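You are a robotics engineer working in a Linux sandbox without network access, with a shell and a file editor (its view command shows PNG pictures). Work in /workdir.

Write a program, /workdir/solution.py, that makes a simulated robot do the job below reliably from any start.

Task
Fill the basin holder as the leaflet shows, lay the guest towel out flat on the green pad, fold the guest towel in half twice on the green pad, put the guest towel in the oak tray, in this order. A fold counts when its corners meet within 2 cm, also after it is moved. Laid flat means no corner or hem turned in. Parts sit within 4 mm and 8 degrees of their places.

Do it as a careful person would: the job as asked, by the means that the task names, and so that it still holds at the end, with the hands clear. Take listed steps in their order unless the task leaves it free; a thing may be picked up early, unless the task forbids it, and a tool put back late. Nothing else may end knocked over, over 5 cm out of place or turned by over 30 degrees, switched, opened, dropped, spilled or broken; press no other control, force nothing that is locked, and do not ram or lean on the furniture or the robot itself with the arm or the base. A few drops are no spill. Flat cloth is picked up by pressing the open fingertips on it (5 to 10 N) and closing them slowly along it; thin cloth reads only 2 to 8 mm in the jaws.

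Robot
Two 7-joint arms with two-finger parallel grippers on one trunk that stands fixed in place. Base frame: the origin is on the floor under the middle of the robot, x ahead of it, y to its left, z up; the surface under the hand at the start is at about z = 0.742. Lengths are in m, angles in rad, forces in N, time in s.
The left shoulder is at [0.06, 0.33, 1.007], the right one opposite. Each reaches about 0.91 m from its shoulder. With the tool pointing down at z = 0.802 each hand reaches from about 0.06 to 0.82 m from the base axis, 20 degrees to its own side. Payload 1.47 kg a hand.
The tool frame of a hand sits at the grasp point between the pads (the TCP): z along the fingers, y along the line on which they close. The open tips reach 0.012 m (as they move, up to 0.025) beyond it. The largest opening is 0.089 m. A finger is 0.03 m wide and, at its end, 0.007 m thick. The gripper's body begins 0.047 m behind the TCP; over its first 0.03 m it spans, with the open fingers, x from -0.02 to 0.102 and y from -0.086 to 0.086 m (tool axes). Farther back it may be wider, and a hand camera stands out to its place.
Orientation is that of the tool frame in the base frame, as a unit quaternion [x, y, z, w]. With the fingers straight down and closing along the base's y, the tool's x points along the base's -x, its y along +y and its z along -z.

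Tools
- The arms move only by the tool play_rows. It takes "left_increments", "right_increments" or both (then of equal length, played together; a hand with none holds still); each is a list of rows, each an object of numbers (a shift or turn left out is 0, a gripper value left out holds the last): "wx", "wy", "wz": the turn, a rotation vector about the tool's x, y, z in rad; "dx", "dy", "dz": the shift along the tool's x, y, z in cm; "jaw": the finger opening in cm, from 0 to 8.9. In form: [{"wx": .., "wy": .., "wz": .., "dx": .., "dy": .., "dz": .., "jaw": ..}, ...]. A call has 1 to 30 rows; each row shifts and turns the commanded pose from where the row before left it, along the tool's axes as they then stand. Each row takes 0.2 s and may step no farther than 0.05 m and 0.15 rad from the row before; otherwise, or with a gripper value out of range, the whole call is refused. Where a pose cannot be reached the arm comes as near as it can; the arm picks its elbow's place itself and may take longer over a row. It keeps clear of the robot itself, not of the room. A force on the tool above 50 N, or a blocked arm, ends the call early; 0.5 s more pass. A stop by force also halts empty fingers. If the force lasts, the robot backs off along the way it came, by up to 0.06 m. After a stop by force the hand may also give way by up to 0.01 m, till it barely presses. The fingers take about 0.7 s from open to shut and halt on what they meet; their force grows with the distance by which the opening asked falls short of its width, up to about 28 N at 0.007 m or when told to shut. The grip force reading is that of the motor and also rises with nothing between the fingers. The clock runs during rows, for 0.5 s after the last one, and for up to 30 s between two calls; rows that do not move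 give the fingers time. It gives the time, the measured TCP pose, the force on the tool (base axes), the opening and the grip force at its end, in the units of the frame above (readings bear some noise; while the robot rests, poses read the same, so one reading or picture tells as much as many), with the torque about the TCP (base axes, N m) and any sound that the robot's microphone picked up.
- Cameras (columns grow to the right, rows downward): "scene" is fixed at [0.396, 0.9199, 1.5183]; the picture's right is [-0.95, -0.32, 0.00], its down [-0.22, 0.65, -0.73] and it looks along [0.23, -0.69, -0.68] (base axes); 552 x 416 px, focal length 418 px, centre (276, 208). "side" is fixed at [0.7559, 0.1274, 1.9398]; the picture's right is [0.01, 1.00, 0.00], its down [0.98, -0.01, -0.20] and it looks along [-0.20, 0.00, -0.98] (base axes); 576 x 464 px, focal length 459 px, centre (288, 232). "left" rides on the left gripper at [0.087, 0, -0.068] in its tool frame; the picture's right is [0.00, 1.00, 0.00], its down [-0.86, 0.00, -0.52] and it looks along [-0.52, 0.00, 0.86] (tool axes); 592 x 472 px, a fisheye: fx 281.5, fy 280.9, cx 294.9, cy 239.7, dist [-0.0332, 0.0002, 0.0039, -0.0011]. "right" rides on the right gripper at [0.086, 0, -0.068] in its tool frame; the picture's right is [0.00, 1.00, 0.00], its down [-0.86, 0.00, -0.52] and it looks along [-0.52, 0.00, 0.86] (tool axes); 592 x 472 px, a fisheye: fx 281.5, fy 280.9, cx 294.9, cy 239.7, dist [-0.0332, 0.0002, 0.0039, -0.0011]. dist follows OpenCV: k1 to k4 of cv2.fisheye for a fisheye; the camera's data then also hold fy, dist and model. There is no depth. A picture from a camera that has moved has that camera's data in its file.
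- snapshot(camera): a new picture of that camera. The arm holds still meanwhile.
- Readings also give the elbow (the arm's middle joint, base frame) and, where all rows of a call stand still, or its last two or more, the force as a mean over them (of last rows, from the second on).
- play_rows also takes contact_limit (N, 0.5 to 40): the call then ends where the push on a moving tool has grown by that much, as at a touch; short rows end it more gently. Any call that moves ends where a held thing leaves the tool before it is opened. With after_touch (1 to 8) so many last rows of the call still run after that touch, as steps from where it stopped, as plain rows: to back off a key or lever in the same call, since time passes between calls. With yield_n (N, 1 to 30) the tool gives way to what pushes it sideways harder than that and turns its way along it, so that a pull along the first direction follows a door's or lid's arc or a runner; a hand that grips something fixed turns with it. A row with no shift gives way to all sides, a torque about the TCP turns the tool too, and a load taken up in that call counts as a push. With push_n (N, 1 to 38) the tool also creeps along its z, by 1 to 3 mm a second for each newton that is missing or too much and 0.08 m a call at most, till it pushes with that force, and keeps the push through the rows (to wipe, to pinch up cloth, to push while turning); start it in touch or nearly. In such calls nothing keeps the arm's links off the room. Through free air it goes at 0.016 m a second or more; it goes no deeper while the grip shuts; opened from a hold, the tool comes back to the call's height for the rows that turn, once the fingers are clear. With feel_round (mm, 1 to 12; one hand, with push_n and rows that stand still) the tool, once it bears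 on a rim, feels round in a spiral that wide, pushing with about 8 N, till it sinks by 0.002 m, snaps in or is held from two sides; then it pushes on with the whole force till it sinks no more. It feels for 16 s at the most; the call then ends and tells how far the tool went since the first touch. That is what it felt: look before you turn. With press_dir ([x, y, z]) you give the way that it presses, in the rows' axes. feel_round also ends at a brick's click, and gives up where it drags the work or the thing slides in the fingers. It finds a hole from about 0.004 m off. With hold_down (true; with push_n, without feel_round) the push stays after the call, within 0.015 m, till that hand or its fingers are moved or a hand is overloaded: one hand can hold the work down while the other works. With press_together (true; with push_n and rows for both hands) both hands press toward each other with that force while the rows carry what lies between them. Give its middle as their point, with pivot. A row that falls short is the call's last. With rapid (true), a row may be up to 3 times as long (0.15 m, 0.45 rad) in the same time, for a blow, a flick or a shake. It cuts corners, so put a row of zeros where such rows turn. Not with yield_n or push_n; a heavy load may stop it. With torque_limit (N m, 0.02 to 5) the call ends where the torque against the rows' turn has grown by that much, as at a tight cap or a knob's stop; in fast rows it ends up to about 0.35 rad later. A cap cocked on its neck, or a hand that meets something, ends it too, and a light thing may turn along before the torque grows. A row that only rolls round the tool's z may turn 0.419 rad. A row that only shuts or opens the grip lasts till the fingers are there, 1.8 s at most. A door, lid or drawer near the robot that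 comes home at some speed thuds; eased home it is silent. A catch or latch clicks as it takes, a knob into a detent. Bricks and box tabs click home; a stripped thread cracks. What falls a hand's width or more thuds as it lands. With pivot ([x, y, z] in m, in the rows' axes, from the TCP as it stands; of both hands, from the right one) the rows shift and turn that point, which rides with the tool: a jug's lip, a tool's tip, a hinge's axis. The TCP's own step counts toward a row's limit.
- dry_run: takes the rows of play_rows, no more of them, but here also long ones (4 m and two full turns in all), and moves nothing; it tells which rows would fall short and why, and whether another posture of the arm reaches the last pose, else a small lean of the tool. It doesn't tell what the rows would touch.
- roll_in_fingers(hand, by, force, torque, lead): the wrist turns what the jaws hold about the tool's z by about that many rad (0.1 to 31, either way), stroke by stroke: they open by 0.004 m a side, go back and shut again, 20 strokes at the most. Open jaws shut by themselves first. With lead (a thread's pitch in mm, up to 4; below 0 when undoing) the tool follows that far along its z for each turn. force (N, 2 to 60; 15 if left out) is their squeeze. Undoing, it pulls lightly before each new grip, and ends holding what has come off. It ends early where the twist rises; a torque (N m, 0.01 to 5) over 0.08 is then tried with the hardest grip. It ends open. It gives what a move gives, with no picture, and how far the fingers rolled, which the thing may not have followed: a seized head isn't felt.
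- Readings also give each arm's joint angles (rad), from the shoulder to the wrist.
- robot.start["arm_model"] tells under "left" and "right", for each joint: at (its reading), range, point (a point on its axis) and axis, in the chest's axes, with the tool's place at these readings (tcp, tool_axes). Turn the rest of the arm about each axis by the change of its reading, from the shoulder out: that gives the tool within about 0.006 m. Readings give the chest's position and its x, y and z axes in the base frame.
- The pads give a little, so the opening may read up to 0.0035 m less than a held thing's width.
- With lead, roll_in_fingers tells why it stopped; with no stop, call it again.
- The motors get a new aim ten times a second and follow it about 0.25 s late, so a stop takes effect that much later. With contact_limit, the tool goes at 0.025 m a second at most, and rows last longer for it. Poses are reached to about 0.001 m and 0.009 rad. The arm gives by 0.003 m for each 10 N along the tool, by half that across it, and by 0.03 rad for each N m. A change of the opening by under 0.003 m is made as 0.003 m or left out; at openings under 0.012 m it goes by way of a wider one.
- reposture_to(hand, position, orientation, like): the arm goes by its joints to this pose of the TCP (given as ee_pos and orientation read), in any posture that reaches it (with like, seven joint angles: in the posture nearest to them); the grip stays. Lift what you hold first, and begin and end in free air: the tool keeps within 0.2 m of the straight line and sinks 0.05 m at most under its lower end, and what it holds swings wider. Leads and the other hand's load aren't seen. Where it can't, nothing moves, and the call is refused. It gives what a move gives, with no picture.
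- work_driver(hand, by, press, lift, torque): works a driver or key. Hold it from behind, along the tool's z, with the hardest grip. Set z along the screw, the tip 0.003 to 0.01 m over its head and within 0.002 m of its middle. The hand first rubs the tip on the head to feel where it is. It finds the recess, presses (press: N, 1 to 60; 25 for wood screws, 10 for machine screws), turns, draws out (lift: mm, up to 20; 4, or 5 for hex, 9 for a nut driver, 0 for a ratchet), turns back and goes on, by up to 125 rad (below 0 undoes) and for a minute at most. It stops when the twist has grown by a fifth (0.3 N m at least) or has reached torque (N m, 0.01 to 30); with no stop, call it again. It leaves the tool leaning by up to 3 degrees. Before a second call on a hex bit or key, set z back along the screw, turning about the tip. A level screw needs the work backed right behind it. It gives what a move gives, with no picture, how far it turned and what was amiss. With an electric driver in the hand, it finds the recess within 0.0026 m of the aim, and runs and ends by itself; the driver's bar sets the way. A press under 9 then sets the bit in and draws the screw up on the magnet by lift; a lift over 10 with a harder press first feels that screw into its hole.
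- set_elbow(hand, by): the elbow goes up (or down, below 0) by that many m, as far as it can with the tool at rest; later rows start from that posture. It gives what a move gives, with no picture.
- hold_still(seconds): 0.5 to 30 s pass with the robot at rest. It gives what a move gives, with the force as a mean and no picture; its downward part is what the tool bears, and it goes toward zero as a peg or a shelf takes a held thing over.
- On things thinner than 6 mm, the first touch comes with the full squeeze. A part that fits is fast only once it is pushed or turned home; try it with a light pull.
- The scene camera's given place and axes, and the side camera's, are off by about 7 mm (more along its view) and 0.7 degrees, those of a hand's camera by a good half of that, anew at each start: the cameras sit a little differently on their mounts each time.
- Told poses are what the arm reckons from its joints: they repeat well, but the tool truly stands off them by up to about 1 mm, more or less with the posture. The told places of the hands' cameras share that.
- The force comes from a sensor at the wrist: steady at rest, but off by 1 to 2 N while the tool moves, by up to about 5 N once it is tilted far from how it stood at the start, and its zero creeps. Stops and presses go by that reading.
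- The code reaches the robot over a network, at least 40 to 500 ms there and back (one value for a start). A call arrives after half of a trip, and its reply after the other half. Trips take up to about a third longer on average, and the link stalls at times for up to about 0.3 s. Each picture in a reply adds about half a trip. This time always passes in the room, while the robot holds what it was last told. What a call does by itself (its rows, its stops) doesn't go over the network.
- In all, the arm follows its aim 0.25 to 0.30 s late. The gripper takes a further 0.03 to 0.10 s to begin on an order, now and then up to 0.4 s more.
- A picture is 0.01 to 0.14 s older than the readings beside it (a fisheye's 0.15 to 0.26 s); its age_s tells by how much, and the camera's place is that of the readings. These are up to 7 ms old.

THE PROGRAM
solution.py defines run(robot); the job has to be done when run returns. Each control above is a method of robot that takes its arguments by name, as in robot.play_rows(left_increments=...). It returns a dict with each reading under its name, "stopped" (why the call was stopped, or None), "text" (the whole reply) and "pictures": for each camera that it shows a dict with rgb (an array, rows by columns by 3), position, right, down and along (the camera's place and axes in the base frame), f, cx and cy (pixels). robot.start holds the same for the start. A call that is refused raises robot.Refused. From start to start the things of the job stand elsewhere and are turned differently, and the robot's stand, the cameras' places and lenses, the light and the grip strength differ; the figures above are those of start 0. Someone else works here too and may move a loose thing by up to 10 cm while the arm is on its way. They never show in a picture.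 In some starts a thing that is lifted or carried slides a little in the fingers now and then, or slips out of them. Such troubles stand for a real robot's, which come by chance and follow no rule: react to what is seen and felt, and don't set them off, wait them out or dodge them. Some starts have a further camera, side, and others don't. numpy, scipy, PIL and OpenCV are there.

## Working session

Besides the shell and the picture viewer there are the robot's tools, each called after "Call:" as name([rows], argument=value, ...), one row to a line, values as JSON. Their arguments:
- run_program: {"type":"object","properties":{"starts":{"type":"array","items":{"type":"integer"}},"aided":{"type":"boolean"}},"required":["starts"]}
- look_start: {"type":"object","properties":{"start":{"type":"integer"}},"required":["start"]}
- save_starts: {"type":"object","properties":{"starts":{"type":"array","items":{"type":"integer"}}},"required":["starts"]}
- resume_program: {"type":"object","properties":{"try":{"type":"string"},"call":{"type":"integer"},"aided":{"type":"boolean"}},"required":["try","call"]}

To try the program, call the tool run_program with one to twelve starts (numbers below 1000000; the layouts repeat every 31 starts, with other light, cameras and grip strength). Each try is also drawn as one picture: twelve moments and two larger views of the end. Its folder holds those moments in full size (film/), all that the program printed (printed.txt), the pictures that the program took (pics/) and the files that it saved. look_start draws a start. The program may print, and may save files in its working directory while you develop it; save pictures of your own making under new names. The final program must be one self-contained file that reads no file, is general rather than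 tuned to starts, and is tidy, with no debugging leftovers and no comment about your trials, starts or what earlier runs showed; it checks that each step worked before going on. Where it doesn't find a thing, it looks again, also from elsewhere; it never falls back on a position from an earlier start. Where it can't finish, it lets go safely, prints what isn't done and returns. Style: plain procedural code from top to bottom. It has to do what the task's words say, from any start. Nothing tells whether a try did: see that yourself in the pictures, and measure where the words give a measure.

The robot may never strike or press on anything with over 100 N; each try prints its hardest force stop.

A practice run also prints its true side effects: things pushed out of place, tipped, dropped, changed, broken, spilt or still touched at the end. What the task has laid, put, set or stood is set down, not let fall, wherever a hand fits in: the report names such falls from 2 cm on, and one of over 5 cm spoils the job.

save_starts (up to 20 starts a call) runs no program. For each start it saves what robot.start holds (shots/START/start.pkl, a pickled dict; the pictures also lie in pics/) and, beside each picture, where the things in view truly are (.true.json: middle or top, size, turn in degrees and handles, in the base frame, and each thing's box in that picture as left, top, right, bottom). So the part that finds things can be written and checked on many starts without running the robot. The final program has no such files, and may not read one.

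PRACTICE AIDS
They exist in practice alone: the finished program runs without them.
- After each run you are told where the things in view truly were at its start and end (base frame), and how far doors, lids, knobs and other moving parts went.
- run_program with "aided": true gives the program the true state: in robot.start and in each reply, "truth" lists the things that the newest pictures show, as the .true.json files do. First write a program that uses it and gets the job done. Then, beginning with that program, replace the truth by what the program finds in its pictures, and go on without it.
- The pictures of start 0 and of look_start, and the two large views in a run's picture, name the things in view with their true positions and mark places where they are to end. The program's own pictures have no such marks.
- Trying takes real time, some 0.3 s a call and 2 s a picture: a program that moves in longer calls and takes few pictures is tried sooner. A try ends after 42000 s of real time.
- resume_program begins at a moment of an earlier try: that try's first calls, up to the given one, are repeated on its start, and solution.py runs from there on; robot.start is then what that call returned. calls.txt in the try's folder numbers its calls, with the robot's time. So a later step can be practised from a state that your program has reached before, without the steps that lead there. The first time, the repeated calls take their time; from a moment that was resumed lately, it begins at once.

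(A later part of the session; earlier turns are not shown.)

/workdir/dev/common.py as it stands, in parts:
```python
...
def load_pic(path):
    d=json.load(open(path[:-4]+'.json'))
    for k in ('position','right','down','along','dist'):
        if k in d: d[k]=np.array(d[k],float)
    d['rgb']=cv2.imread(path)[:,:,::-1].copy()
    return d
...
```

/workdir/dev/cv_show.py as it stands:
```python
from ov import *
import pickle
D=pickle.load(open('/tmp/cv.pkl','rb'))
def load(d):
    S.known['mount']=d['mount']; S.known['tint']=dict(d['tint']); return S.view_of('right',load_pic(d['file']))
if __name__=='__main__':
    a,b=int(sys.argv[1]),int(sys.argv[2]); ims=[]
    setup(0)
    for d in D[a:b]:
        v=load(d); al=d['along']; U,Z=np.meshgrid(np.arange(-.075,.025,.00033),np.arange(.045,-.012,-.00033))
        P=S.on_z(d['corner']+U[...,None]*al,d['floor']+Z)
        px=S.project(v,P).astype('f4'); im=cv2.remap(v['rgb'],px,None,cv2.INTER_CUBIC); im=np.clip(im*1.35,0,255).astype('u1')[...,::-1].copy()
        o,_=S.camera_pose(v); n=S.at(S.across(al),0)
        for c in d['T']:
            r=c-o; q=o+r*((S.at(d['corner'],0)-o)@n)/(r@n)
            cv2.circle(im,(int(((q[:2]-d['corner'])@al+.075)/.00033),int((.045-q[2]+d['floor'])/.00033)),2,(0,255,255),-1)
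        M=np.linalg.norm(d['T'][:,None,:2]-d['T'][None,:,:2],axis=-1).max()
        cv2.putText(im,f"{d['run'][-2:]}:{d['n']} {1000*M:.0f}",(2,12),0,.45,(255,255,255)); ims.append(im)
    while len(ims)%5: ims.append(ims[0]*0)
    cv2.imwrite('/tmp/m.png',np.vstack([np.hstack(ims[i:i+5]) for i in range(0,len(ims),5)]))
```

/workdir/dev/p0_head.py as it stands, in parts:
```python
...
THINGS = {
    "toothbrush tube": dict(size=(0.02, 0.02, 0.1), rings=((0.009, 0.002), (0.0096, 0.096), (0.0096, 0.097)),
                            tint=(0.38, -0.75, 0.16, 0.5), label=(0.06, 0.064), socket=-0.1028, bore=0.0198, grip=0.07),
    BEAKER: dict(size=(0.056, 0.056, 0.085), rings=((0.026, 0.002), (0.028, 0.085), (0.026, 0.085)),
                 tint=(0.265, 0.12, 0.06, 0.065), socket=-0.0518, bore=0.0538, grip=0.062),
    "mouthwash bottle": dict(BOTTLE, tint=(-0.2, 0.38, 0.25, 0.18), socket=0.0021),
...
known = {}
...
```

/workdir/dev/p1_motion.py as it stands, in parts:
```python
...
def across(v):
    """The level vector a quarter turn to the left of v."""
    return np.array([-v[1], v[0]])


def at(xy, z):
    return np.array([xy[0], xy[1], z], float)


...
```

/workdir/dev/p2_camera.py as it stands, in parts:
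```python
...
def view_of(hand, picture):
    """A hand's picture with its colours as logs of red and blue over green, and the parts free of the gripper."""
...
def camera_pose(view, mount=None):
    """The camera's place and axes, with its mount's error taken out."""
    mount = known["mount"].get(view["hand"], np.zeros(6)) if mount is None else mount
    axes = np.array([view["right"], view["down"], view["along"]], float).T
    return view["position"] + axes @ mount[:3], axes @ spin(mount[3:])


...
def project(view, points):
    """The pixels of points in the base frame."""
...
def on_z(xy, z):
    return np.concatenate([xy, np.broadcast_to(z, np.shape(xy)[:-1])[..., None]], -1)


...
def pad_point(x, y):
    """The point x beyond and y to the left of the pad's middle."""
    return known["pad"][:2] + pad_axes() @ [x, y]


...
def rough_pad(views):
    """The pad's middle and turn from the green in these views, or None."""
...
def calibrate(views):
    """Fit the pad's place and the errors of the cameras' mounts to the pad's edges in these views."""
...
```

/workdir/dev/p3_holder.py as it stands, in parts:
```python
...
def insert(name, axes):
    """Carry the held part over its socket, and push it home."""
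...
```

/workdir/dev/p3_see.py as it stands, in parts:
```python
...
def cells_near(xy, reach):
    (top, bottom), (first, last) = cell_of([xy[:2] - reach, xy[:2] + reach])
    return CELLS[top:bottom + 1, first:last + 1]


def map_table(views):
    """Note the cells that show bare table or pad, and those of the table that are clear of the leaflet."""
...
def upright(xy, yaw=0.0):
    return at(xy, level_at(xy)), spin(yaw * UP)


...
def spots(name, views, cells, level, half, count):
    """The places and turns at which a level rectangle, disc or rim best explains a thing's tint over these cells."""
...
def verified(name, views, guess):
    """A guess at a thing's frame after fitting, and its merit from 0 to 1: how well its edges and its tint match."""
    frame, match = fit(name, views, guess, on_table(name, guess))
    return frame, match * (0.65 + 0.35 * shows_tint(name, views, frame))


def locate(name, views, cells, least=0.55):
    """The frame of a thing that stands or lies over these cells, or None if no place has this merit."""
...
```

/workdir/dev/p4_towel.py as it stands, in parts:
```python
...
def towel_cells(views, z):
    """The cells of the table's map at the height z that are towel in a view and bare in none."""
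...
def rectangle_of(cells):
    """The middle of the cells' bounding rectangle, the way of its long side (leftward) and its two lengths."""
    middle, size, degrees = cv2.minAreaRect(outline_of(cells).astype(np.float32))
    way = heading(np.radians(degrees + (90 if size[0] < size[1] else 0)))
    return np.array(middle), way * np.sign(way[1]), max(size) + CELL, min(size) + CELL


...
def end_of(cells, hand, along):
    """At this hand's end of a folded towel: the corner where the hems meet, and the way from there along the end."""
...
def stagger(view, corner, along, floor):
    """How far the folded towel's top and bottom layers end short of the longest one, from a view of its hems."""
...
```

View /tmp/m.png

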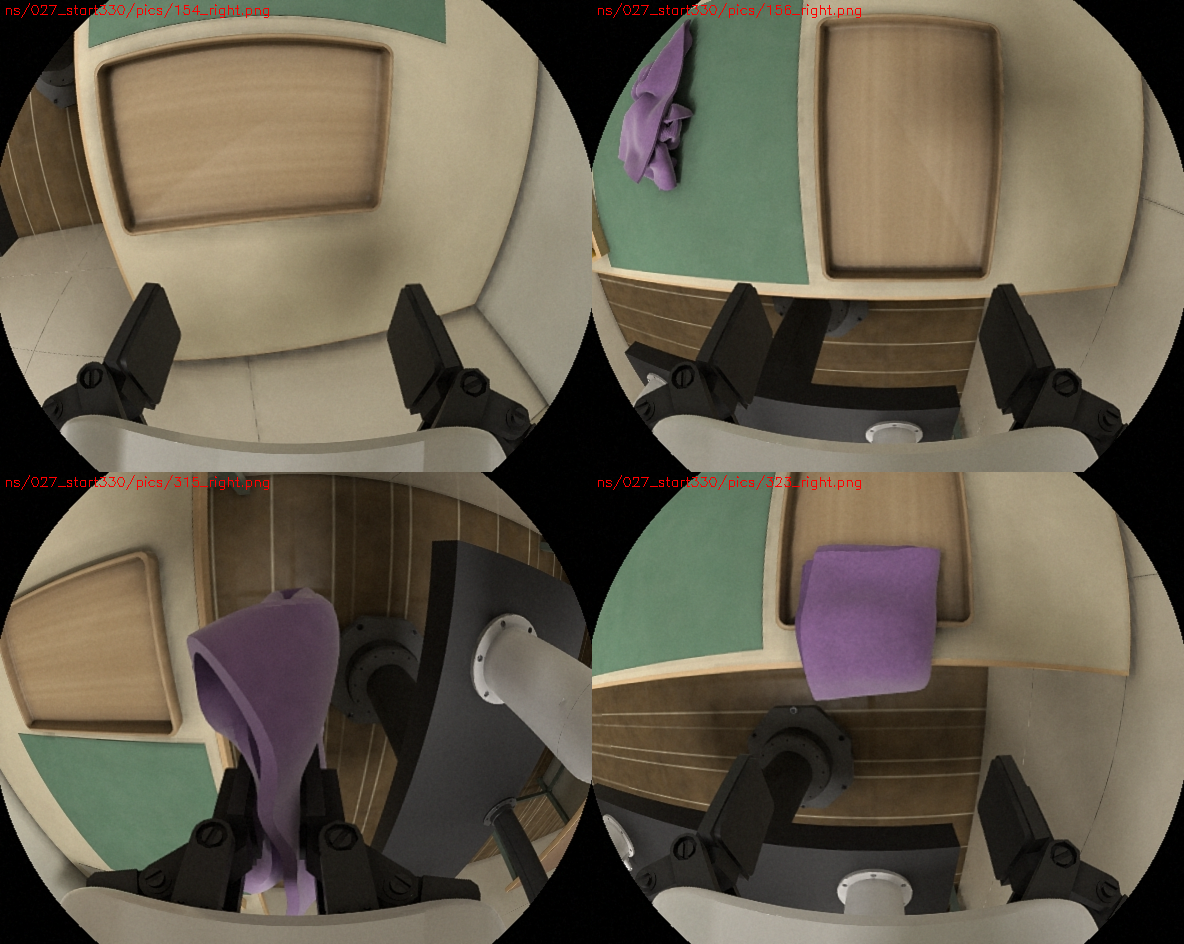

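```bash
cd /workdir; sed -n 1,147p dev/p3_holder.py | grep -n "def side_views" -A16; cat > dev/t_tray.py <<'E'
# replay pad calibration + tray search on the saved pictures of runs
import sys,glob,json,importlib.util,numpy as np,cv2
sys.path.insert(0,'/workdir/dev'); from common import load_pic
def load(path):
    import types; m=types.ModuleType('S'); exec(open(path).read(),m.__dict__); return m
def pics(d): return sorted(glob.glob(d+'/pics/*.png'),key=lambda f:(int(f.split('/')[-1].split('_')[0]),f))
def setup(S,d):
    K=S.known; K.clear(); K.update(mount={},tint={},frames={},seated=[],slid=False)
    F=[f for f in pics(d) if f.endswith(('left.png','right.png'))]
    hand=lambda f:'left' if f.endswith('left.png') else 'right'
    V=[]
    k=0
    V=[S.view_of(hand(f),load_pic(f)) for f in F[:4]];k=4
    K['pad']=S.rough_pad(V)
    while K['pad'] is None:
        V+=[S.view_of(hand(f),load_pic(f)) for f in F[k:k+2]];k+=2;K['pad']=S.rough_pad(V)
    V+=[S.view_of(hand(f),load_pic(f)) for f in F[k:k+5]];k+=5
    S.calibrate(V); S.map_table([v for v in V if v['hand']=='left'])
    R=[f for f in F[k:] if hand(f)=='right']
    return R
if __name__=='__main__':
    S=load(sys.argv[1])
    for d in sys.argv[2:]:
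        R=setup(S,d); V=[S.view_of('right',load_pic(f)) for f in R[:2]]
        cells=S.cells_near(S.pad_point(0,-.42),.36); t=S.THINGS[S.TRAY]['size']
        true=S.pad_point(-.04,-.39)
        print(d[-12:],'pad',S.known['pad'].round(3))
        for xy,yaw in S.spots(S.TRAY,V,cells,t[2]-.001,[t[0]/2,t[1]/2],4):
            f,m=S.verified(S.TRAY,V,S.upright(xy,yaw)); print('   spot',(xy-true).round(3),round(yaw,2),'->',(f[0][:2]-true).round(3),round(m,2))
        f,m=S.verified(S.TRAY,V,S.upright(true,0.)); print('   truth ->',(f[0][:2]-true).round(3),round(m,2))
        f=S.locate(S.TRAY,V,cells); print('   locate',f and (f[0][:2]-true).round(3))
E
cd dev; time python3 t_tray.py final_v1.txt ../runs/027_start330 ../runs/027_start311 ../runs/027_start333; nproc
```

```text
124:def side_views(turn=0):
125-    """Look over the table's left side from three places, other ones at each turn."""
126-    views = []
127-    for x, y, yaw, lean in ((0.62, 0.24, 0.0, 0.45), (0.53, 0.47, 0.0, 0.45), (0.45, 0.38, -1.2, 0.2)):
128-        rise(["left"])
129-        point = np.array([x, y, 1.06]) + 0.05 * at(heading(2.0 * turn) * (turn > 0), 0)
130-        go({"left": [(point, tool(yaw + 0.5 * np.sin(2.0 * turn), lean))]}, jaw=WIDE, rest=2)
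131-        views.append(look("left"))
132-    return views
133-
134-
135-def close_view(point, axes):
136-    """Look at a point from just above all parts, with the fingers wide open."""
137-    rise(["left"])
138-    go({"left": [hover(point - 0.08 * axes[:, 2], axes)]}, jaw=WIDE, rest=3)
139-    return look("left")
140-
027_start330 pad [ 0.678  0.049 -0.001]
   spot [ 0.001 -0.001] 3.13 -> [ 0.002 -0.002] 0.53
   spot [ 0.167 -0.001] 3.13 -> [ 0.167 -0.   ] 0.42
   spot [-0.165  0.001] 3.13 -> [-0.166 -0.   ] 0.57
   truth -> [ 0. -0.] 0.94
   locate [-0.161 -0.   ]
027_start311 pad [ 0.676 -0.001 -0.004]
   spot [0.001 0.001] 3.13 -> [ 0.003 -0.001] 0.49
   spot [ 0.167 -0.001] 3.13 -> [0.168 0.   ] 0.44
   spot [-0.165  0.001] 3.13 -> [-0.166 -0.001] 0.4
   truth -> [ 0.001 -0.004] 0.67
   locate [0.001 0.007]
027_start333 pad [ 0.677 -0.048  0.003]
   spot [-0.    -0.002] 0.0 -> [-0.    -0.006] 0.66
   spot [ 0.166 -0.002] 3.13 -> [ 0.166 -0.   ] 0.38
   spot [-0.166  0.   ] 3.13 -> [-0.166 -0.   ] 0.4
   truth -> [ 0.005 -0.   ] 0.86
   locate [-0.    -0.006]
2
real	0m10.546s
user	0m11.576s
sys	0m0.431s
```

```bash
cd /workdir; cat > dev/bias.py <<'E'
import numpy as np,sys
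R=[]
def judge(n,h0,h,p,s,c):
    c=np.array(c); left=None
    c=c[np.argsort(c[:,2])]; r=1000*(c[1:]-c[0]); R.append(r)
    d=lambda a,b,k=2:1000*np.linalg.norm((c[a]-c[b])[:k])
    print(n,' '.join('(%3d,%3d)'%(x,y) for x,y,z in np.rint(r)),'z',np.rint(r[:,2]).astype(int),'| 12:%2d 34:%2d 14:%2d 23:%2d 13:%2d 24:%2d | 3D14 %.1f'%(d(0,1),d(2,3),d(0,3),d(1,2),d(0,2),d(1,3),d(0,3,3)))
for f in sys.argv[1:]: exec(open(f).read())
R=np.array(R); print('mean',R.mean(0).round(1).tolist()); print('sd',R.std(0).round(1).tolist())
E
python3 dev/bias.py dev/r026.txt dev/r027.txt; cat dev/stair.py | head -40; cat dev/t_stag.py | head -40
```

```text
316 (  4, -6) (  4,-10) ( -5, -5) z [ 4 10 18] | 12: 7 34:10 14: 7 23: 4 13:10 24: 9 | 3D14 19.3
321 (  0, -1) (  5, -5) (-10,  7) z [ 6 10 19] | 12: 1 34:19 14:12 23: 6 13: 7 24:12 | 3D14 22.6
324 (  5,  1) (  4, -6) ( -4, -5) z [ 5 11 19] | 12: 5 34: 8 14: 6 23: 7 13: 7 24:10 | 3D14 20.0
332 (  4, -6) (  7, -6) ( -6, -3) z [ 4 10 17] | 12: 7 34:13 14: 6 23: 3 13: 9 24:10 | 3D14 18.3
337 (  1, -1) (  4, -3) ( -6,  4) z [ 5 11 16] | 12: 1 34:12 14: 7 23: 3 13: 5 24: 8 | 3D14 17.5
338 (  4, -5) ( 10, -7) (  2, -4) z [ 5 10 16] | 12: 6 34: 8 14: 4 23: 6 13:12 24: 2 | 3D14 16.6
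310 (  5, -4) (  9,-11) ( -3,-11) z [ 5 10 17] | 12: 6 34:12 14:11 23: 8 13:14 24:10 | 3D14 20.5
312 (  0,  1) (  8, -7) ( -5,  1) z [ 6 10 16] | 12: 1 34:15 14: 5 23:11 13:10 24: 4 | 3D14 16.8
314 (  2, -1) ( 12, -7) (  1, -2) z [ 6  9 17] | 12: 2 34:12 14: 2 23:11 13:13 24: 1 | 3D14 17.1
320 (  8, -5) (  7,-11) ( -2,-10) z [ 5 11 17] | 12: 9 34: 9 14:10 23: 6 13:13 24:11 | 3D14 19.8
325 (  0, -5) (  8, -4) ( -2, -5) z [ 6 11 17] | 12: 5 34:10 14: 5 23: 8 13: 8 24: 2 | 3D14 17.8
327 (  4,  1) ( 15, -2) (  4,  1) z [ 5  9 18] | 12: 4 34:11 14: 4 23:11 13:15 24: 0 | 3D14 18.5
311 (  3, -1) ( 13,-14) ( -3,-11) z [ 5 10 18] | 12: 3 34:16 14:11 23:16 13:19 24:11 | 3D14 21.3
330 (  4, -9) ( 16, -5) ( 12, -7) z [ 5  9 15] | 12: 9 34: 4 14:13 23:12 13:16 24: 8 | 3D14 20.4
333 (  1, -4) (  9, -7) (-10,  3) z [ 5 10 17] | 12: 4 34:21 14:10 23: 8 13:11 24:13 | 3D14 19.9
336 (  8, -7) (  6, -9) ( -3, -6) z [ 5 11 17] | 12:10 34: 9 14: 6 23: 2 13:10 24:11 | 3D14 18.3
315 (  2, -3) (  5, -8) (  0,  7) z [ 7 11 14] | 12: 3 34:15 14: 7 23: 5 13: 9 24:10 | 3D14 15.7
319 ( -2, -5) (  9, -3) ( -9,  4) z [ 5  9 19] | 12: 5 34:19 14: 9 23:11 13: 9 24:11 | 3D14 21.4
340 (  5, -6) (  8, -9) (  1,-11) z [ 5 11 17] | 12: 7 34: 7 14:11 23: 4 13:12 24: 6 | 3D14 20.3
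317 (  3, -3) (  6, -1) ( -8, 10) z [ 5 10 14] | 12: 4 34:17 14:12 23: 3 13: 6 24:17 | 3D14 19.0
322 (  3, -3) (  8,-10) ( -8, -2) z [ 9 11 16] | 12: 4 34:17 14: 8 23: 8 13:12 24:11 | 3D14 18.0
334 (  3, -6) (  9, -3) ( -6,  3) z [ 4  9 17] | 12: 6 34:16 14: 6 23: 6 13: 9 24:12 | 3D14 18.3
323 (  4, -8) (  7, -5) (  1, -3) z [ 5 11 16] | 12: 8 34: 6 14: 3 23: 4 13: 8 24: 5 | 3D14 16.3
313 (  5, -1) (  7, -4) (  0,  0) z [ 6 10 17] | 12: 5 34: 8 14: 0 23: 3 13: 8 24: 5 | 3D14 17.0
mean [[3.2, -3.6, 5.3], [8.2, -6.5, 10.2], [-2.9, -1.9, 16.8]]
sd [[2.4, 2.8, 1.0], [3.2, 3.2, 0.7], [4.9, 5.9, 1.3]]
def edge_end(contrast, row):
    """Follow a level edge from this row of the first column. Gives the column where it ends."""
    seen = []
    for column in range(contrast.shape[1]):
        row += np.argmax(contrast[row - 1:row + 2, column]) - 1
        row = np.clip(row, 1, len(contrast) - 2)
        seen.append(contrast[row, column])
        if column > 10 and max(seen[-3:]) < 0.45 * np.median(seen[-30:]):
            return column - 2
    return column


def stagger(view, corner, along, floor):
    """How far apart the layers of the folded towel end, as a view of the side with its hems shows it."""
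    step = 0.0005
    heights, places = np.mgrid[0.05:-0.015:-step, -0.085:0.03:step]
    pixels = project(view, on_z(corner + places[..., None] * along, floor + heights))
    light, blue = (ndimage.gaussian_filter(sample(view[name], pixels), (1, 2)) for name in ("light", "blue"))
    cloth = np.clip((blue - np.median(blue[:, -10:])) / (np.median(blue[:50, :50]) - np.median(blue[:, -10:])), 0, 1)
    mask = largest(cloth > 0.5)
    ends = {}
    for name, image, least in (("top", light, 0.22), ("bottom", cloth, 0.3)):
        contrast = np.zeros_like(image)
        contrast[3:-3] = (image[:-6] - image[6:]) * mask[:-6]
        first = contrast[:, :12].mean(1)
        rows = np.flatnonzero((first > least) & (first == ndimage.maximum_filter1d(first, 7)))
        if name=="top": print(np.round(first[(first > .08) & (first == ndimage.maximum_filter1d(first, 7))],2)[:3],end=" ")
        if not len(rows):
            return None
        row = rows[0] if name == "top" else rows[-1]
        ends[name] = row, edge_end(contrast, row)
    tip = np.flatnonzero(mask[ends["top"][0] - 6:].sum(0) > 2).max()
    return ends, tip, mask
from cv_show import *
setup(0); out=[]
for d in D:
    v=load(d); al=d['along']; S.known['thick']=(0,0)
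    try: r=np.rint(1000*S.stagger(v,d['corner'],al,d['floor'])).astype(int)
    except S.Trouble as t: r=str(t)[-12:]
    T=d['T'][np.argsort(d['T'][:,2])]; u=T[:,:2]@al; w=T[:,:2]@S.across(al); M=np.linalg.norm(T[:,None,:2]-T[None,:,:2],axis=-1).max()
    out.append((S.known['thick'][1],f"{d['run'][2]}/{d['run'][-2:]}:{d['n']} {'tray' if d['floor']>.745 else 'pad '} MAX {1000*M:.0f} along {1000*np.ptp(u):.0f} side {np.rint(1000*(w[0]-w[1:])).astype(int)} dz {1000*np.ptp(T[:,2]):.0f} seen {r} thick {np.rint(1000*np.array(S.known['thick']))}"))
for _,l in sorted(out): print(l)
```

```bash
cd /workdir; cat dev/sum.sh; for d in runs/025_start*; do echo "## $d"; grep -h "== " $d/log.txt | cut -c1-170; done | head -150
```

```text
#!/bin/bash
# sum.sh run pattern
for d in /workdir/runs/$1_start*; do echo "--- ${d##*start}"; grep -E "${2:-==}" $d/log.txt | sed -E 's/\[([0-9]*)\/[0-9]* c([0-9]*)\]/c\2/; s/== //; s/rect \[[^]]*\] //; s/, /,/g; s/ top .*//' | cut -c1-${3:-140}; done
## runs/025_start38
[387/1588 c207] == flat rect [0.562, -0.111] -0.044 0.443 0.289 pair [-275, 12, 4] pair [-275, 19, 10] open 1.0 top 0.755
[410/1734 c220] == fold1 rect [0.492, -0.106] -0.073 0.442 0.153 pair [4, -4, 9] pair [-3, 17, 13] open 0.51 top 0.769
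[440/1951 c236] == fold2 rect [0.491, -0.07] -0.049 0.225 0.147 MAX 13 rel [[2, -5], [5, 8], [9, 7]] open 0.27 top 0.782
[449/1970 c241] == stagger [2.  8.5]
[484/2297 c257] == tray rect [0.535, -0.495] 1.522 0.222 0.144 MAX 12 rel [[1, -5], [8, -10], [1, -7]] open 0.27 top 0.785
[492/2321 c262] == stagger [6.  6.5]
[677/4002 c345] == flat rect [0.567, -0.106] -0.003 0.442 0.286 pair [-273, 0, 10] pair [-277, 0, 7] open 1.0 top 0.756
[701/4183 c358] == fold1 rect [0.496, -0.106] -0.039 0.442 0.154 pair [2, -3, 5] pair [-6, 18, 17] open 0.51 top 0.764
[731/4467 c374] == fold2 rect [0.492, -0.068] -0.020 0.226 0.146 MAX 16 rel [[2, -4], [5, 10], [12, 9]] open 0.27 top 0.781
[739/4495 c379] == stagger [ 4. 12.]
[774/4826 c395] == tray rect [0.528, -0.5] 1.535 0.222 0.143 MAX 12 rel [[2, -4], [10, -7], [3, -10]] open 0.27 top 0.786
[782/4850 c400] == stagger [ 8. 10.]
## runs/025_start43
[353/1547 c187] == flat rect [0.569, -0.065] 0.000 0.440 0.288 pair [-271, 1, 13] pair [-275, 6, 12] open 1.0 top 0.759
[376/1701 c199] == fold1 rect [0.498, -0.065] -0.014 0.437 0.152 pair [1, -5, 6] pair [-2, 12, 10] open 0.51 top 0.766
[408/1916 c216] == fold2 rect [0.492, -0.023] 0.004 0.224 0.147 MAX 16 rel [[1, -6], [2, 10], [6, 8]] open 0.27 top 0.779
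[417/1933 c221] == stagger [ 3. 12.]
[565/3091 c287] == flat rect [0.562, -0.054] -0.002 0.442 0.286 pair [-276, 1, 8] pair [276, -1, 0] open 1.0 top 0.755
[586/3242 c299] == fold1 rect [0.493, -0.052] -0.010 0.438 0.149 pair [1, -4, 7] pair [0, 13, 19] open 0.51 top 0.764
[618/3500 c316] == fold2 rect [0.487, -0.005] -0.038 0.227 0.146 MAX 17 rel [[7, 12], [-1, -4], [8, 7]] open 0.27 top 0.777
[627/3522 c321] == stagger [ 6. 13.]
[663/3876 c337] == tray rect [0.585, -0.448] 1.496 0.223 0.141 MAX 15 rel [[8, -9], [0, -2], [-6, -2]] open 0.27 top 0.779
[671/3897 c342] == stagger [13.5  9. ]
## runs/025_start50
[358/1555 c180] == flat rect [0.564, -0.106] 0.004 0.443 0.287 pair [-276, 1, 6] pair [-277, 3, 7] open 1.0 top 0.753
[384/1703 c193] == fold1 rect [0.493, -0.106] -0.008 0.442 0.150 pair [2, -4, 12] pair [-2, 15, 13] open 0.51 top 0.767
[416/1920 c209] == fold2 rect [0.487, -0.055] 0.014 0.224 0.149 MAX 15 rel [[-2, -4], [-5, 11], [-6, 7]] open 0.27 top 0.782
[426/1943 c214] == stagger [ 4.5 14. ]
[464/2238 c230] == tray rect [0.586, -0.502] 1.559 0.220 0.144 MAX 15 rel [[1, 1], [10, 2], [-4, 9]] open 0.26 top 0.784
[473/2260 c235] == stagger [ 0.  11.5]
[636/3575 c304] == flat rect [0.567, -0.106] 0.014 0.443 0.286 pair [277, 5, 5] pair [276, 4, 0] open 1.0 top 0.754
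[662/3755 c317] == fold1 rect [0.497, -0.108] 0.005 0.442 0.147 pair [1, 3, 13] pair [1, 12, 17] open 0.51 top 0.762
[694/4019 c333] == fold2 rect [0.492, -0.053] 0.000 0.228 0.146 MAX 17 rel [[3, 17], [0, 2], [-1, 9]] open 0.27 top 0.778
[704/4044 c338] == stagger [ 7.5 18. ]
[742/4397 c354] == tray rect [0.583, -0.5] 1.535 0.223 0.141 MAX 19 rel [[2, -3], [12, -4], [-6, 4]] open 0.27 top 0.784
[751/4425 c359] == stagger [16.5 12.5]
## runs/025_start55
[419/1573 c202] == flat rect [0.546, -0.112] -0.045 0.442 0.288 pair [-271, 9, 4] pair [-272, 10, 13] open 1.0 top 0.759
[443/1730 c214] == fold1 rect [0.475, -0.11] -0.078 0.436 0.153 pair [4, -3, 4] pair [-7, 12, 13] open 0.51 top 0.764
[478/1948 c230] == fold2 rect [0.47, -0.055] -0.204 0.257 0.157 open 0.28 top 0.797
[652/3470 c299] == flat rect [0.553, -0.103] -0.005 0.443 0.285 pair [-275, 5, 8] pair [-275, 6, 8] open 1.0 top 0.754
[676/3638 c311] == fold1 rect [0.482, -0.101] -0.030 0.441 0.150 pair [2, 0, 7] pair [-7, 16, 7] open 0.51 top 0.766
[710/3892 c327] == fold2 rect [0.477, -0.06] -0.016 0.226 0.146 MAX 10 rel [[1, 0], [2, 10], [7, 6]] open 0.27 top 0.784
[722/3919 c332] == stagger [ 6.  12.5]
[761/4276 c348] == tray rect [0.483, -0.496] 1.528 0.222 0.144 MAX 13 rel [[4, -4], [11, -8], [-1, -4]] open 0.27 top 0.787
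[771/4299 c353] == stagger [10.5 10. ]
## runs/025_start63
[495/2246 c214] == flat rect [0.603, -0.004] -0.001 0.442 0.287 pair [-278, -4, 2] pair [-276, -2, 7] open 1.0 top 0.752
[522/2458 c226] == fold1 rect [0.533, -0.005] -0.029 0.441 0.151 pair [6, -3, 13] pair [-5, 13, 16] open 0.5 top 0.763
[557/2699 c242] == fold2 rect [0.527, 0.038] -0.036 0.226 0.146 MAX 17 rel [[6, 12], [2, -4], [13, 10]] open 0.26 top 0.783
[568/2723 c247] == stagger [ 4.5 13.5]
[608/3124 c263] == tray rect [0.631, -0.401] 1.523 0.223 0.141 MAX 11 rel [[-2, -5], [8, -7], [-3, -7]] open 0.27 top 0.783
[618/3150 c268] == stagger [10.5  8. ]
[962/6262 c398] == flat rect [0.603, -0.003] 0.000 0.440 0.288 pair [-278, -3, 2] pair [-274, 1, 4] open 1.0 top 0.754
[986/6407 c410] == fold1 rect [0.533, -0.002] -0.015 0.440 0.151 pair [0, -1, 14] pair [-4, 11, 12] open 0.51 top 0.767
[1022/6644 c426] == fold2 rect [0.53, 0.047] 0.000 0.228 0.146 MAX 18 rel [[-2, -2], [1, 16], [4, 8]] open 0.27 top 0.786
[1034/6671 c431] == stagger [ 9. 18.]
[1075/7001 c447] == tray rect [0.629, -0.396] 1.502 0.224 0.143 MAX 19 rel [[-3, 4], [13, -5], [-6, -1]] open 0.26 top 0.786
[1084/7019 c452] == stagger [17.  13.5]
## runs/025_start67
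[569/3247 c296] == flat rect [0.561, 0.047] 0.000 0.444 0.284 pair [-275, 2, 8] pair [-274, 5, 4] open 1.0 top 0.755
[588/3387 c308] == fold1 rect [0.491, 0.048] -0.020 0.441 0.147 pair [4, 1, 10] pair [-7, 14, 8] open 0.52 top 0.765
[616/3621 c324] == fold2 rect [0.485, 0.08] -0.050 0.225 0.144 MAX 11 rel [[1, 0], [1, 11], [7, 7]] open 0.26 top 0.78
[623/3645 c329] == stagger [ 6.5 13. ]
[657/3980 c345] == tray rect [0.585, -0.341] 1.547 0.226 0.144 MAX 15 rel [[2, -4], [15, -1], [6, -1]] open 0.27 top 0.785
[664/4000 c350] == stagger [ 9.5 16.5]
## runs/025_start71
[427/1835 c200] == flat rect [0.555, -0.002] 0.015 0.445 0.287 pair [-278, -1, 4] pair [-275, -4, 8] open 1.0 top 0.753
[448/1981 c212] == fold1 rect [0.482, -0.001] 0.003 0.444 0.151 pair [-3, 3, 12] pair [-4, 13, 12] open 0.51 top 0.766
[478/2196 c228] == fold2 rect [0.475, 0.037] -0.021 0.227 0.145 MAX 17 rel [[-5, 4], [1, 17], [8, 15]] open 0.26 top 0.779
[486/2217 c233] == stagger [ 4.  12.5]
[522/2542 c249] == tray rect [0.485, -0.406] 1.569 0.224 0.145 MAX 14 rel [[2, 2], [13, -7], [2, -7]] open 0.28 top 0.78
[530/2561 c254] == stagger [10.  11.5]
## runs/025_start75
[576/3570 c292] == flat rect [0.566, 0.096] -0.000 0.442 0.286 pair [-276, -1, 4] pair [-278, 3, 2] open 1.0 top 0.755
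[595/3732 c304] == fold1 rect [0.496, 0.096] -0.019 0.440 0.148 pair [2, 0, 7] pair [-1, 13, 18] open 0.51 top 0.764
[626/3973 c320] == fold2 rect [0.493, 0.071] 0.000 0.224 0.140 MAX 10 rel [[0, 0], [4, 10], [3, 5]] open 0.27 top 0.78
[634/3996 c325] == stagger [ 4.5 10.5]
[875/6165 c428] == flat rect [0.569, 0.08] -0.009 0.436 0.289 pair [261, 3, 3] pair [-275, 3, 0] open 0.99 top 0.761
[895/6321 c440] == fold1 rect [0.499, 0.083] -0.017 0.438 0.152 pair [-1, -9, 22] pair [2, 9, 20] open 0.51 top 0.767
[927/6529 c457] == fold2 rect [0.491, 0.077] 0.021 0.223 0.148 MAX 19 rel [[8, 13], [9, -6], [5, 6]] open 0.27 top 0.788
[935/6547 c462] == stagger [ 6.5 12.5]
[970/6867 c478] == tray rect [0.582, -0.3] 1.558 0.219 0.148 MAX 14 rel [[10, -9], [-5, -9], [-2, -1]] open 0.27 top 0.791
[977/6884 c483] == stagger [10.5  9.5]
## runs/025_start82
[523/3071 c272] == flat rect [0.604, 0.047] 0.000 0.443 0.286 pair [-275, -2, 8] pair [-272, 3, 13] open 1.0 top 0.758
[545/3234 c284] == fold1 rect [0.532, 0.049] -0.039 0.442 0.154 pair [4, 2, 10] pair [-8, 16, 18] open 0.51 top 0.766
[576/3473 c301] == fold2 rect [0.529, 0.096] -0.059 0.230 0.144 MAX 24 rel [[7, 21], [1, 2], [17, 17]] open 0.26 top 0.779
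[585/3498 c306] == stagger [ 7.5 23. ]
[958/6771 c468] == flat rect [0.608, 0.048] 0.000 0.442 0.286 pair [-272, 0, 7] pair [-275, 0, 10] open 1.0 top 0.756
[980/6885 c481] == fold1 rect [0.538, 0.048] -0.004 0.441 0.147 pair [0, 4, 6] pair [-1, 8, 5] open 0.51 top 0.764
[1008/7058 c497] == fold2 rect [0.532, 0.094] -0.020 0.232 0.145 MAX 21 rel [[0, 3], [1, 21], [-1, 8]] open 0.28 top 0.779
[1017/7080 c502] == stagger [13.  22.5]
## runs/025_start85
[555/3120 c260] == flat rect [0.603, -0.049] 0.016 0.441 0.287 pair [-274, -7, 7] pair [-276, -2, 9] open 1.0 top 0.755
[579/3312 c273] == fold1 rect [0.533, -0.05] -0.010 0.443 0.148 pair [17, -3, 18] pair [-5, 12, 11] open 0.51 top 0.769
[610/3576 c289] == fold2 rect [0.528, -0.009] -0.024 0.225 0.146 MAX 27 rel [[27, 2], [3, 11], [9, 7]] open 0.26 top 0.781
[619/3597 c294] == stagger [ 6.5 11.5]
[659/4010 c312] == tray rect [0.632, -0.443] 1.525 0.220 0.140 MAX 11 rel [[-2, -6], [9, -2], [0, -3]] open 0.27 top 0.786
[667/4031 c317] == stagger [ 9.  10.5]
## runs/025_start88
[440/1775 c212] == flat rect [0.608, -0.053] 0.009 0.442 0.287 pair [-277, -3, 6] pair [-273, -2, 9] open 1.0 top 0.756
[466/1932 c225] == fold1 rect [0.537, -0.053] -0.015 0.441 0.150 pair [4, 2, 11] pair [-4, 12, 12] open 0.51 top 0.765
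[500/2163 c241] == fold2 rect [0.533, 0.001] 0.000 0.228 0.144 MAX 16 rel [[1, 2], [2, 16], [5, 10]] open 0.27 top 0.784
[510/2182 c246] == stagger [ 7.  18.5]
[548/2523 c262] == tray rect [0.627, -0.442] 1.523 0.226 0.142 MAX 31 rel [[12, -4], [31, -1], [21, 2]] open 0.27 top 0.783
[557/2546 c267] == stagger [ 8.5 31. ]
[844/5003 c385] == flat rect [0.606, -0.052] 0.000 0.442 0.287 pair [-276, -3, 6] pair [-277, -4, 8] open 1.0 top 0.754
[867/5153 c397] == fold1 rect [0.535, -0.052] -0.013 0.443 0.149 pair [3, 1, 11] pair [-4, 11, 10] open 0.51 top 0.763
[902/5412 c414] == fold2 rect [0.534, -0.013] -0.081 0.226 0.145 MAX 16 rel [[1, 1], [5, 16], [10, 11]] open 0.27 top 0.781
[912/5440 c419] == stagger [ 6.5 18. ]
[951/5781 c435] == tray rect [0.633, -0.443] -1.571 0.224 0.140 MAX 15 rel [[4, -6], [14, -7], [2, -6]] open 0.27 top 0.781
[960/5802 c440] == stagger [12.  14.5]
## runs/025_start92
[516/2076 c242] == flat rect [0.566, -0.005] 0.000 0.440 0.286 pair [-277, 0, 3] pair [-275, 1, 8] open 1.0 top 0.754
[538/2214 c254] == fold1 rect [0.495, -0.005] -0.011 0.437 0.149 pair [1, -3, 11] pair [-4, 8, 9] open 0.51 top 0.765
[572/2484 c271] == fold2 rect [0.491, 0.037] -0.014 0.226 0.147 MAX 18 rel [[-1, -3], [3, 15], [7, 11]] open 0.27 top 0.779
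[582/2510 c276] == stagger [ 5. 16.]
[619/2860 c292] == tray rect [0.56, -0.399] 1.537 0.220 0.146 MAX 13 rel [[3, -1], [13, -5], [4, -4]] open 0.26 top 0.782
[628/2884 c297] == stagger [ 8. 13.]
```

```bash
cd /workdir/dev; cat cv_data.py cv_show.py; ls /tmp/*.pkl 2>/dev/null
```

```text
# collect corner views -> /tmp/cv.pkl
from ov import *
import pickle
out=[]
for d in sorted(glob.glob('/workdir/runs/02[4-9]_start*')+glob.glob('/workdir/runs/0[3-9]?_start*')):
    run=d.split('/')[-1]
    if not os.path.exists(d+'/log.txt'): continue
    log=open(d+'/log.txt').read()
    C=[eval(x) for x in re.findall(r'corner_view (\[.*\])',log)]
    if not C: continue
    try: setup(int(run.split('start')[1]),run); sn=snaps(run)
    except Exception as e: print(run,e); continue
    for corner,along,floor,n in C:
        prev=[k for k in sn if k<n and 'right' in sn[k]['file']][-3:]
        for k in prev: restore(sn[k])
        v=restore(sn[n])
        T=None
        for k in sorted(k for k in sn if k<=n):
            for t in sn[k]['truth']:
                if t['name']=='guest towel': T=np.array(t['own_corners'])
        out.append(dict(run=run,n=n,corner=np.array(corner),along=np.array(along),floor=floor,file=sn[n]['file'],T=T,mount=dict(S.known['mount']),tint=dict(S.known['tint']),high=sn.get(n+2,{}).get('file') if 'corner_high' in log else None))
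pickle.dump(out,open('/tmp/cv.pkl','wb')); print(len(out))
from ov import *
import pickle
D=pickle.load(open('/tmp/cv.pkl','rb'))
def load(d):
    S.known['mount']=d['mount']; S.known['tint']=dict(d['tint']); return S.view_of('right',load_pic(d['file']))
if __name__=='__main__':
    a,b=int(sys.argv[1]),int(sys.argv[2]); ims=[]
    setup(0)
    for d in D[a:b]:
        v=load(d); al=d['along']; U,Z=np.meshgrid(np.arange(-.075,.025,.00033),np.arange(.045,-.012,-.00033))
        P=S.on_z(d['corner']+U[...,None]*al,d['floor']+Z)
        px=S.project(v,P).astype('f4'); im=cv2.remap(v['rgb'],px,None,cv2.INTER_CUBIC); im=np.clip(im*1.35,0,255).astype('u1')[...,::-1].copy()
        o,_=S.camera_pose(v); n=S.at(S.across(al),0)
        for c in d['T']:
            r=c-o; q=o+r*((S.at(d['corner'],0)-o)@n)/(r@n)
            cv2.circle(im,(int(((q[:2]-d['corner'])@al+.075)/.00033),int((.045-q[2]+d['floor'])/.00033)),2,(0,255,255),-1)
        M=np.linalg.norm(d['T'][:,None,:2]-d['T'][None,:,:2],axis=-1).max()
        cv2.putText(im,f"{d['run'][-2:]}:{d['n']} {1000*M:.0f}",(2,12),0,.45,(255,255,255)); ims.append(im)
    while len(ims)%5: ims.append(ims[0]*0)
    cv2.imwrite('/tmp/m.png',np.vstack([np.hstack(ims[i:i+5]) for i in range(0,len(ims),5)]))
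/tmp/cv.pkl
```

```bash
cd /workdir/dev; cat > cv_data2.py <<'E'
# corner views of unaided runs (final tray view, true end corners) -> /tmp/cv2.pkl
from t_tray import *
import pickle
S=load('final_v1.txt'); out=[]
for run in sys.argv[1:]:
    T={}
    def judge(n,h0,h,p,s,c): T[n]=np.array(c)
    exec(open(f'r{run}.txt').read())
    for n in T:
        if n==330: continue
        d=f'/workdir/runs/{run}_start{n}'; R=setup(S,d)
        S.view_of('right',load_pic(R[-3])); top=S.view_of('right',load_pic(R[-2]))
        cells=S.towel_cells([top],S.TRAY_FLOOR+3.7*S.LAYER); al=S.rectangle_of(cells)[1]; al=al*np.sign(al[0])
        corner,_=S.end_of(cells,'left',al)
        out.append(dict(run=f'{run}_start{n}',n=0,corner=corner,along=al,floor=S.TRAY_FLOOR,file=R[-1],top=R[-2],T=T[n],mount=dict(S.known['mount']),tint=dict(S.known['tint'])))
pickle.dump(out,open('/tmp/cv2.pkl','wb')); print(len(out))
E
python3 cv_data2.py 026 027; cat > cv_show2.py <<'E'
from t_tray import *
import pickle
S=load('final_v1.txt')
D=pickle.load(open('/tmp/cv2.pkl','rb'))
def view(d,k='file'):
    S.known['mount']=d['mount']; S.known['tint']=dict(d['tint']); return S.view_of('right',load_pic(d[k]))
if __name__=='__main__':
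    ims=[]
    for d in D:
        v=view(d); al=d['along']; U,Z=np.meshgrid(np.arange(-.055,.025,.00033),np.arange(.045,-.012,-.00033))
        P=S.on_z(d['corner']+U[...,None]*al,d['floor']+Z)
        px=S.project(v,P).astype('f4'); im=cv2.remap(v['rgb'],px,None,cv2.INTER_CUBIC); im=np.clip(im*1.35,0,255).astype('u1')[...,::-1].copy()
        o,_=S.camera_pose(v); n=S.at(S.across(al),0)
        for c in d['T']:
            r=c-o; q=o+r*((S.at(d['corner'],0)-o)@n)/(r@n)
            cv2.circle(im,(int(((q[:2]-d['corner'])@al+.055)/.00033),int((.045-q[2]+d['floor'])/.00033)),2,(0,255,255),-1)
        M=np.linalg.norm(d['T'][:,None,:2]-d['T'][None,:,:2],axis=-1).max()
        st=np.rint(1000*S.stagger(v,d['corner'],al,d['floor'])).astype(int)
        cv2.putText(im,f"{d['run'][-3:]} {1000*M:.0f} {st}",(2,12),0,.45,(255,255,255)); ims.append(im)
    print(np.round(o-S.at(d['corner'],d['floor']),3))
    while len(ims)%6: ims.append(ims[0]*0)
    cv2.imwrite('/tmp/m.png',np.vstack([np.hstack(ims[i:i+6]) for i in range(0,len(ims),6)]))
E
python3 cv_show2.py
```

```text
23
[-0.031  0.167  0.099]
```

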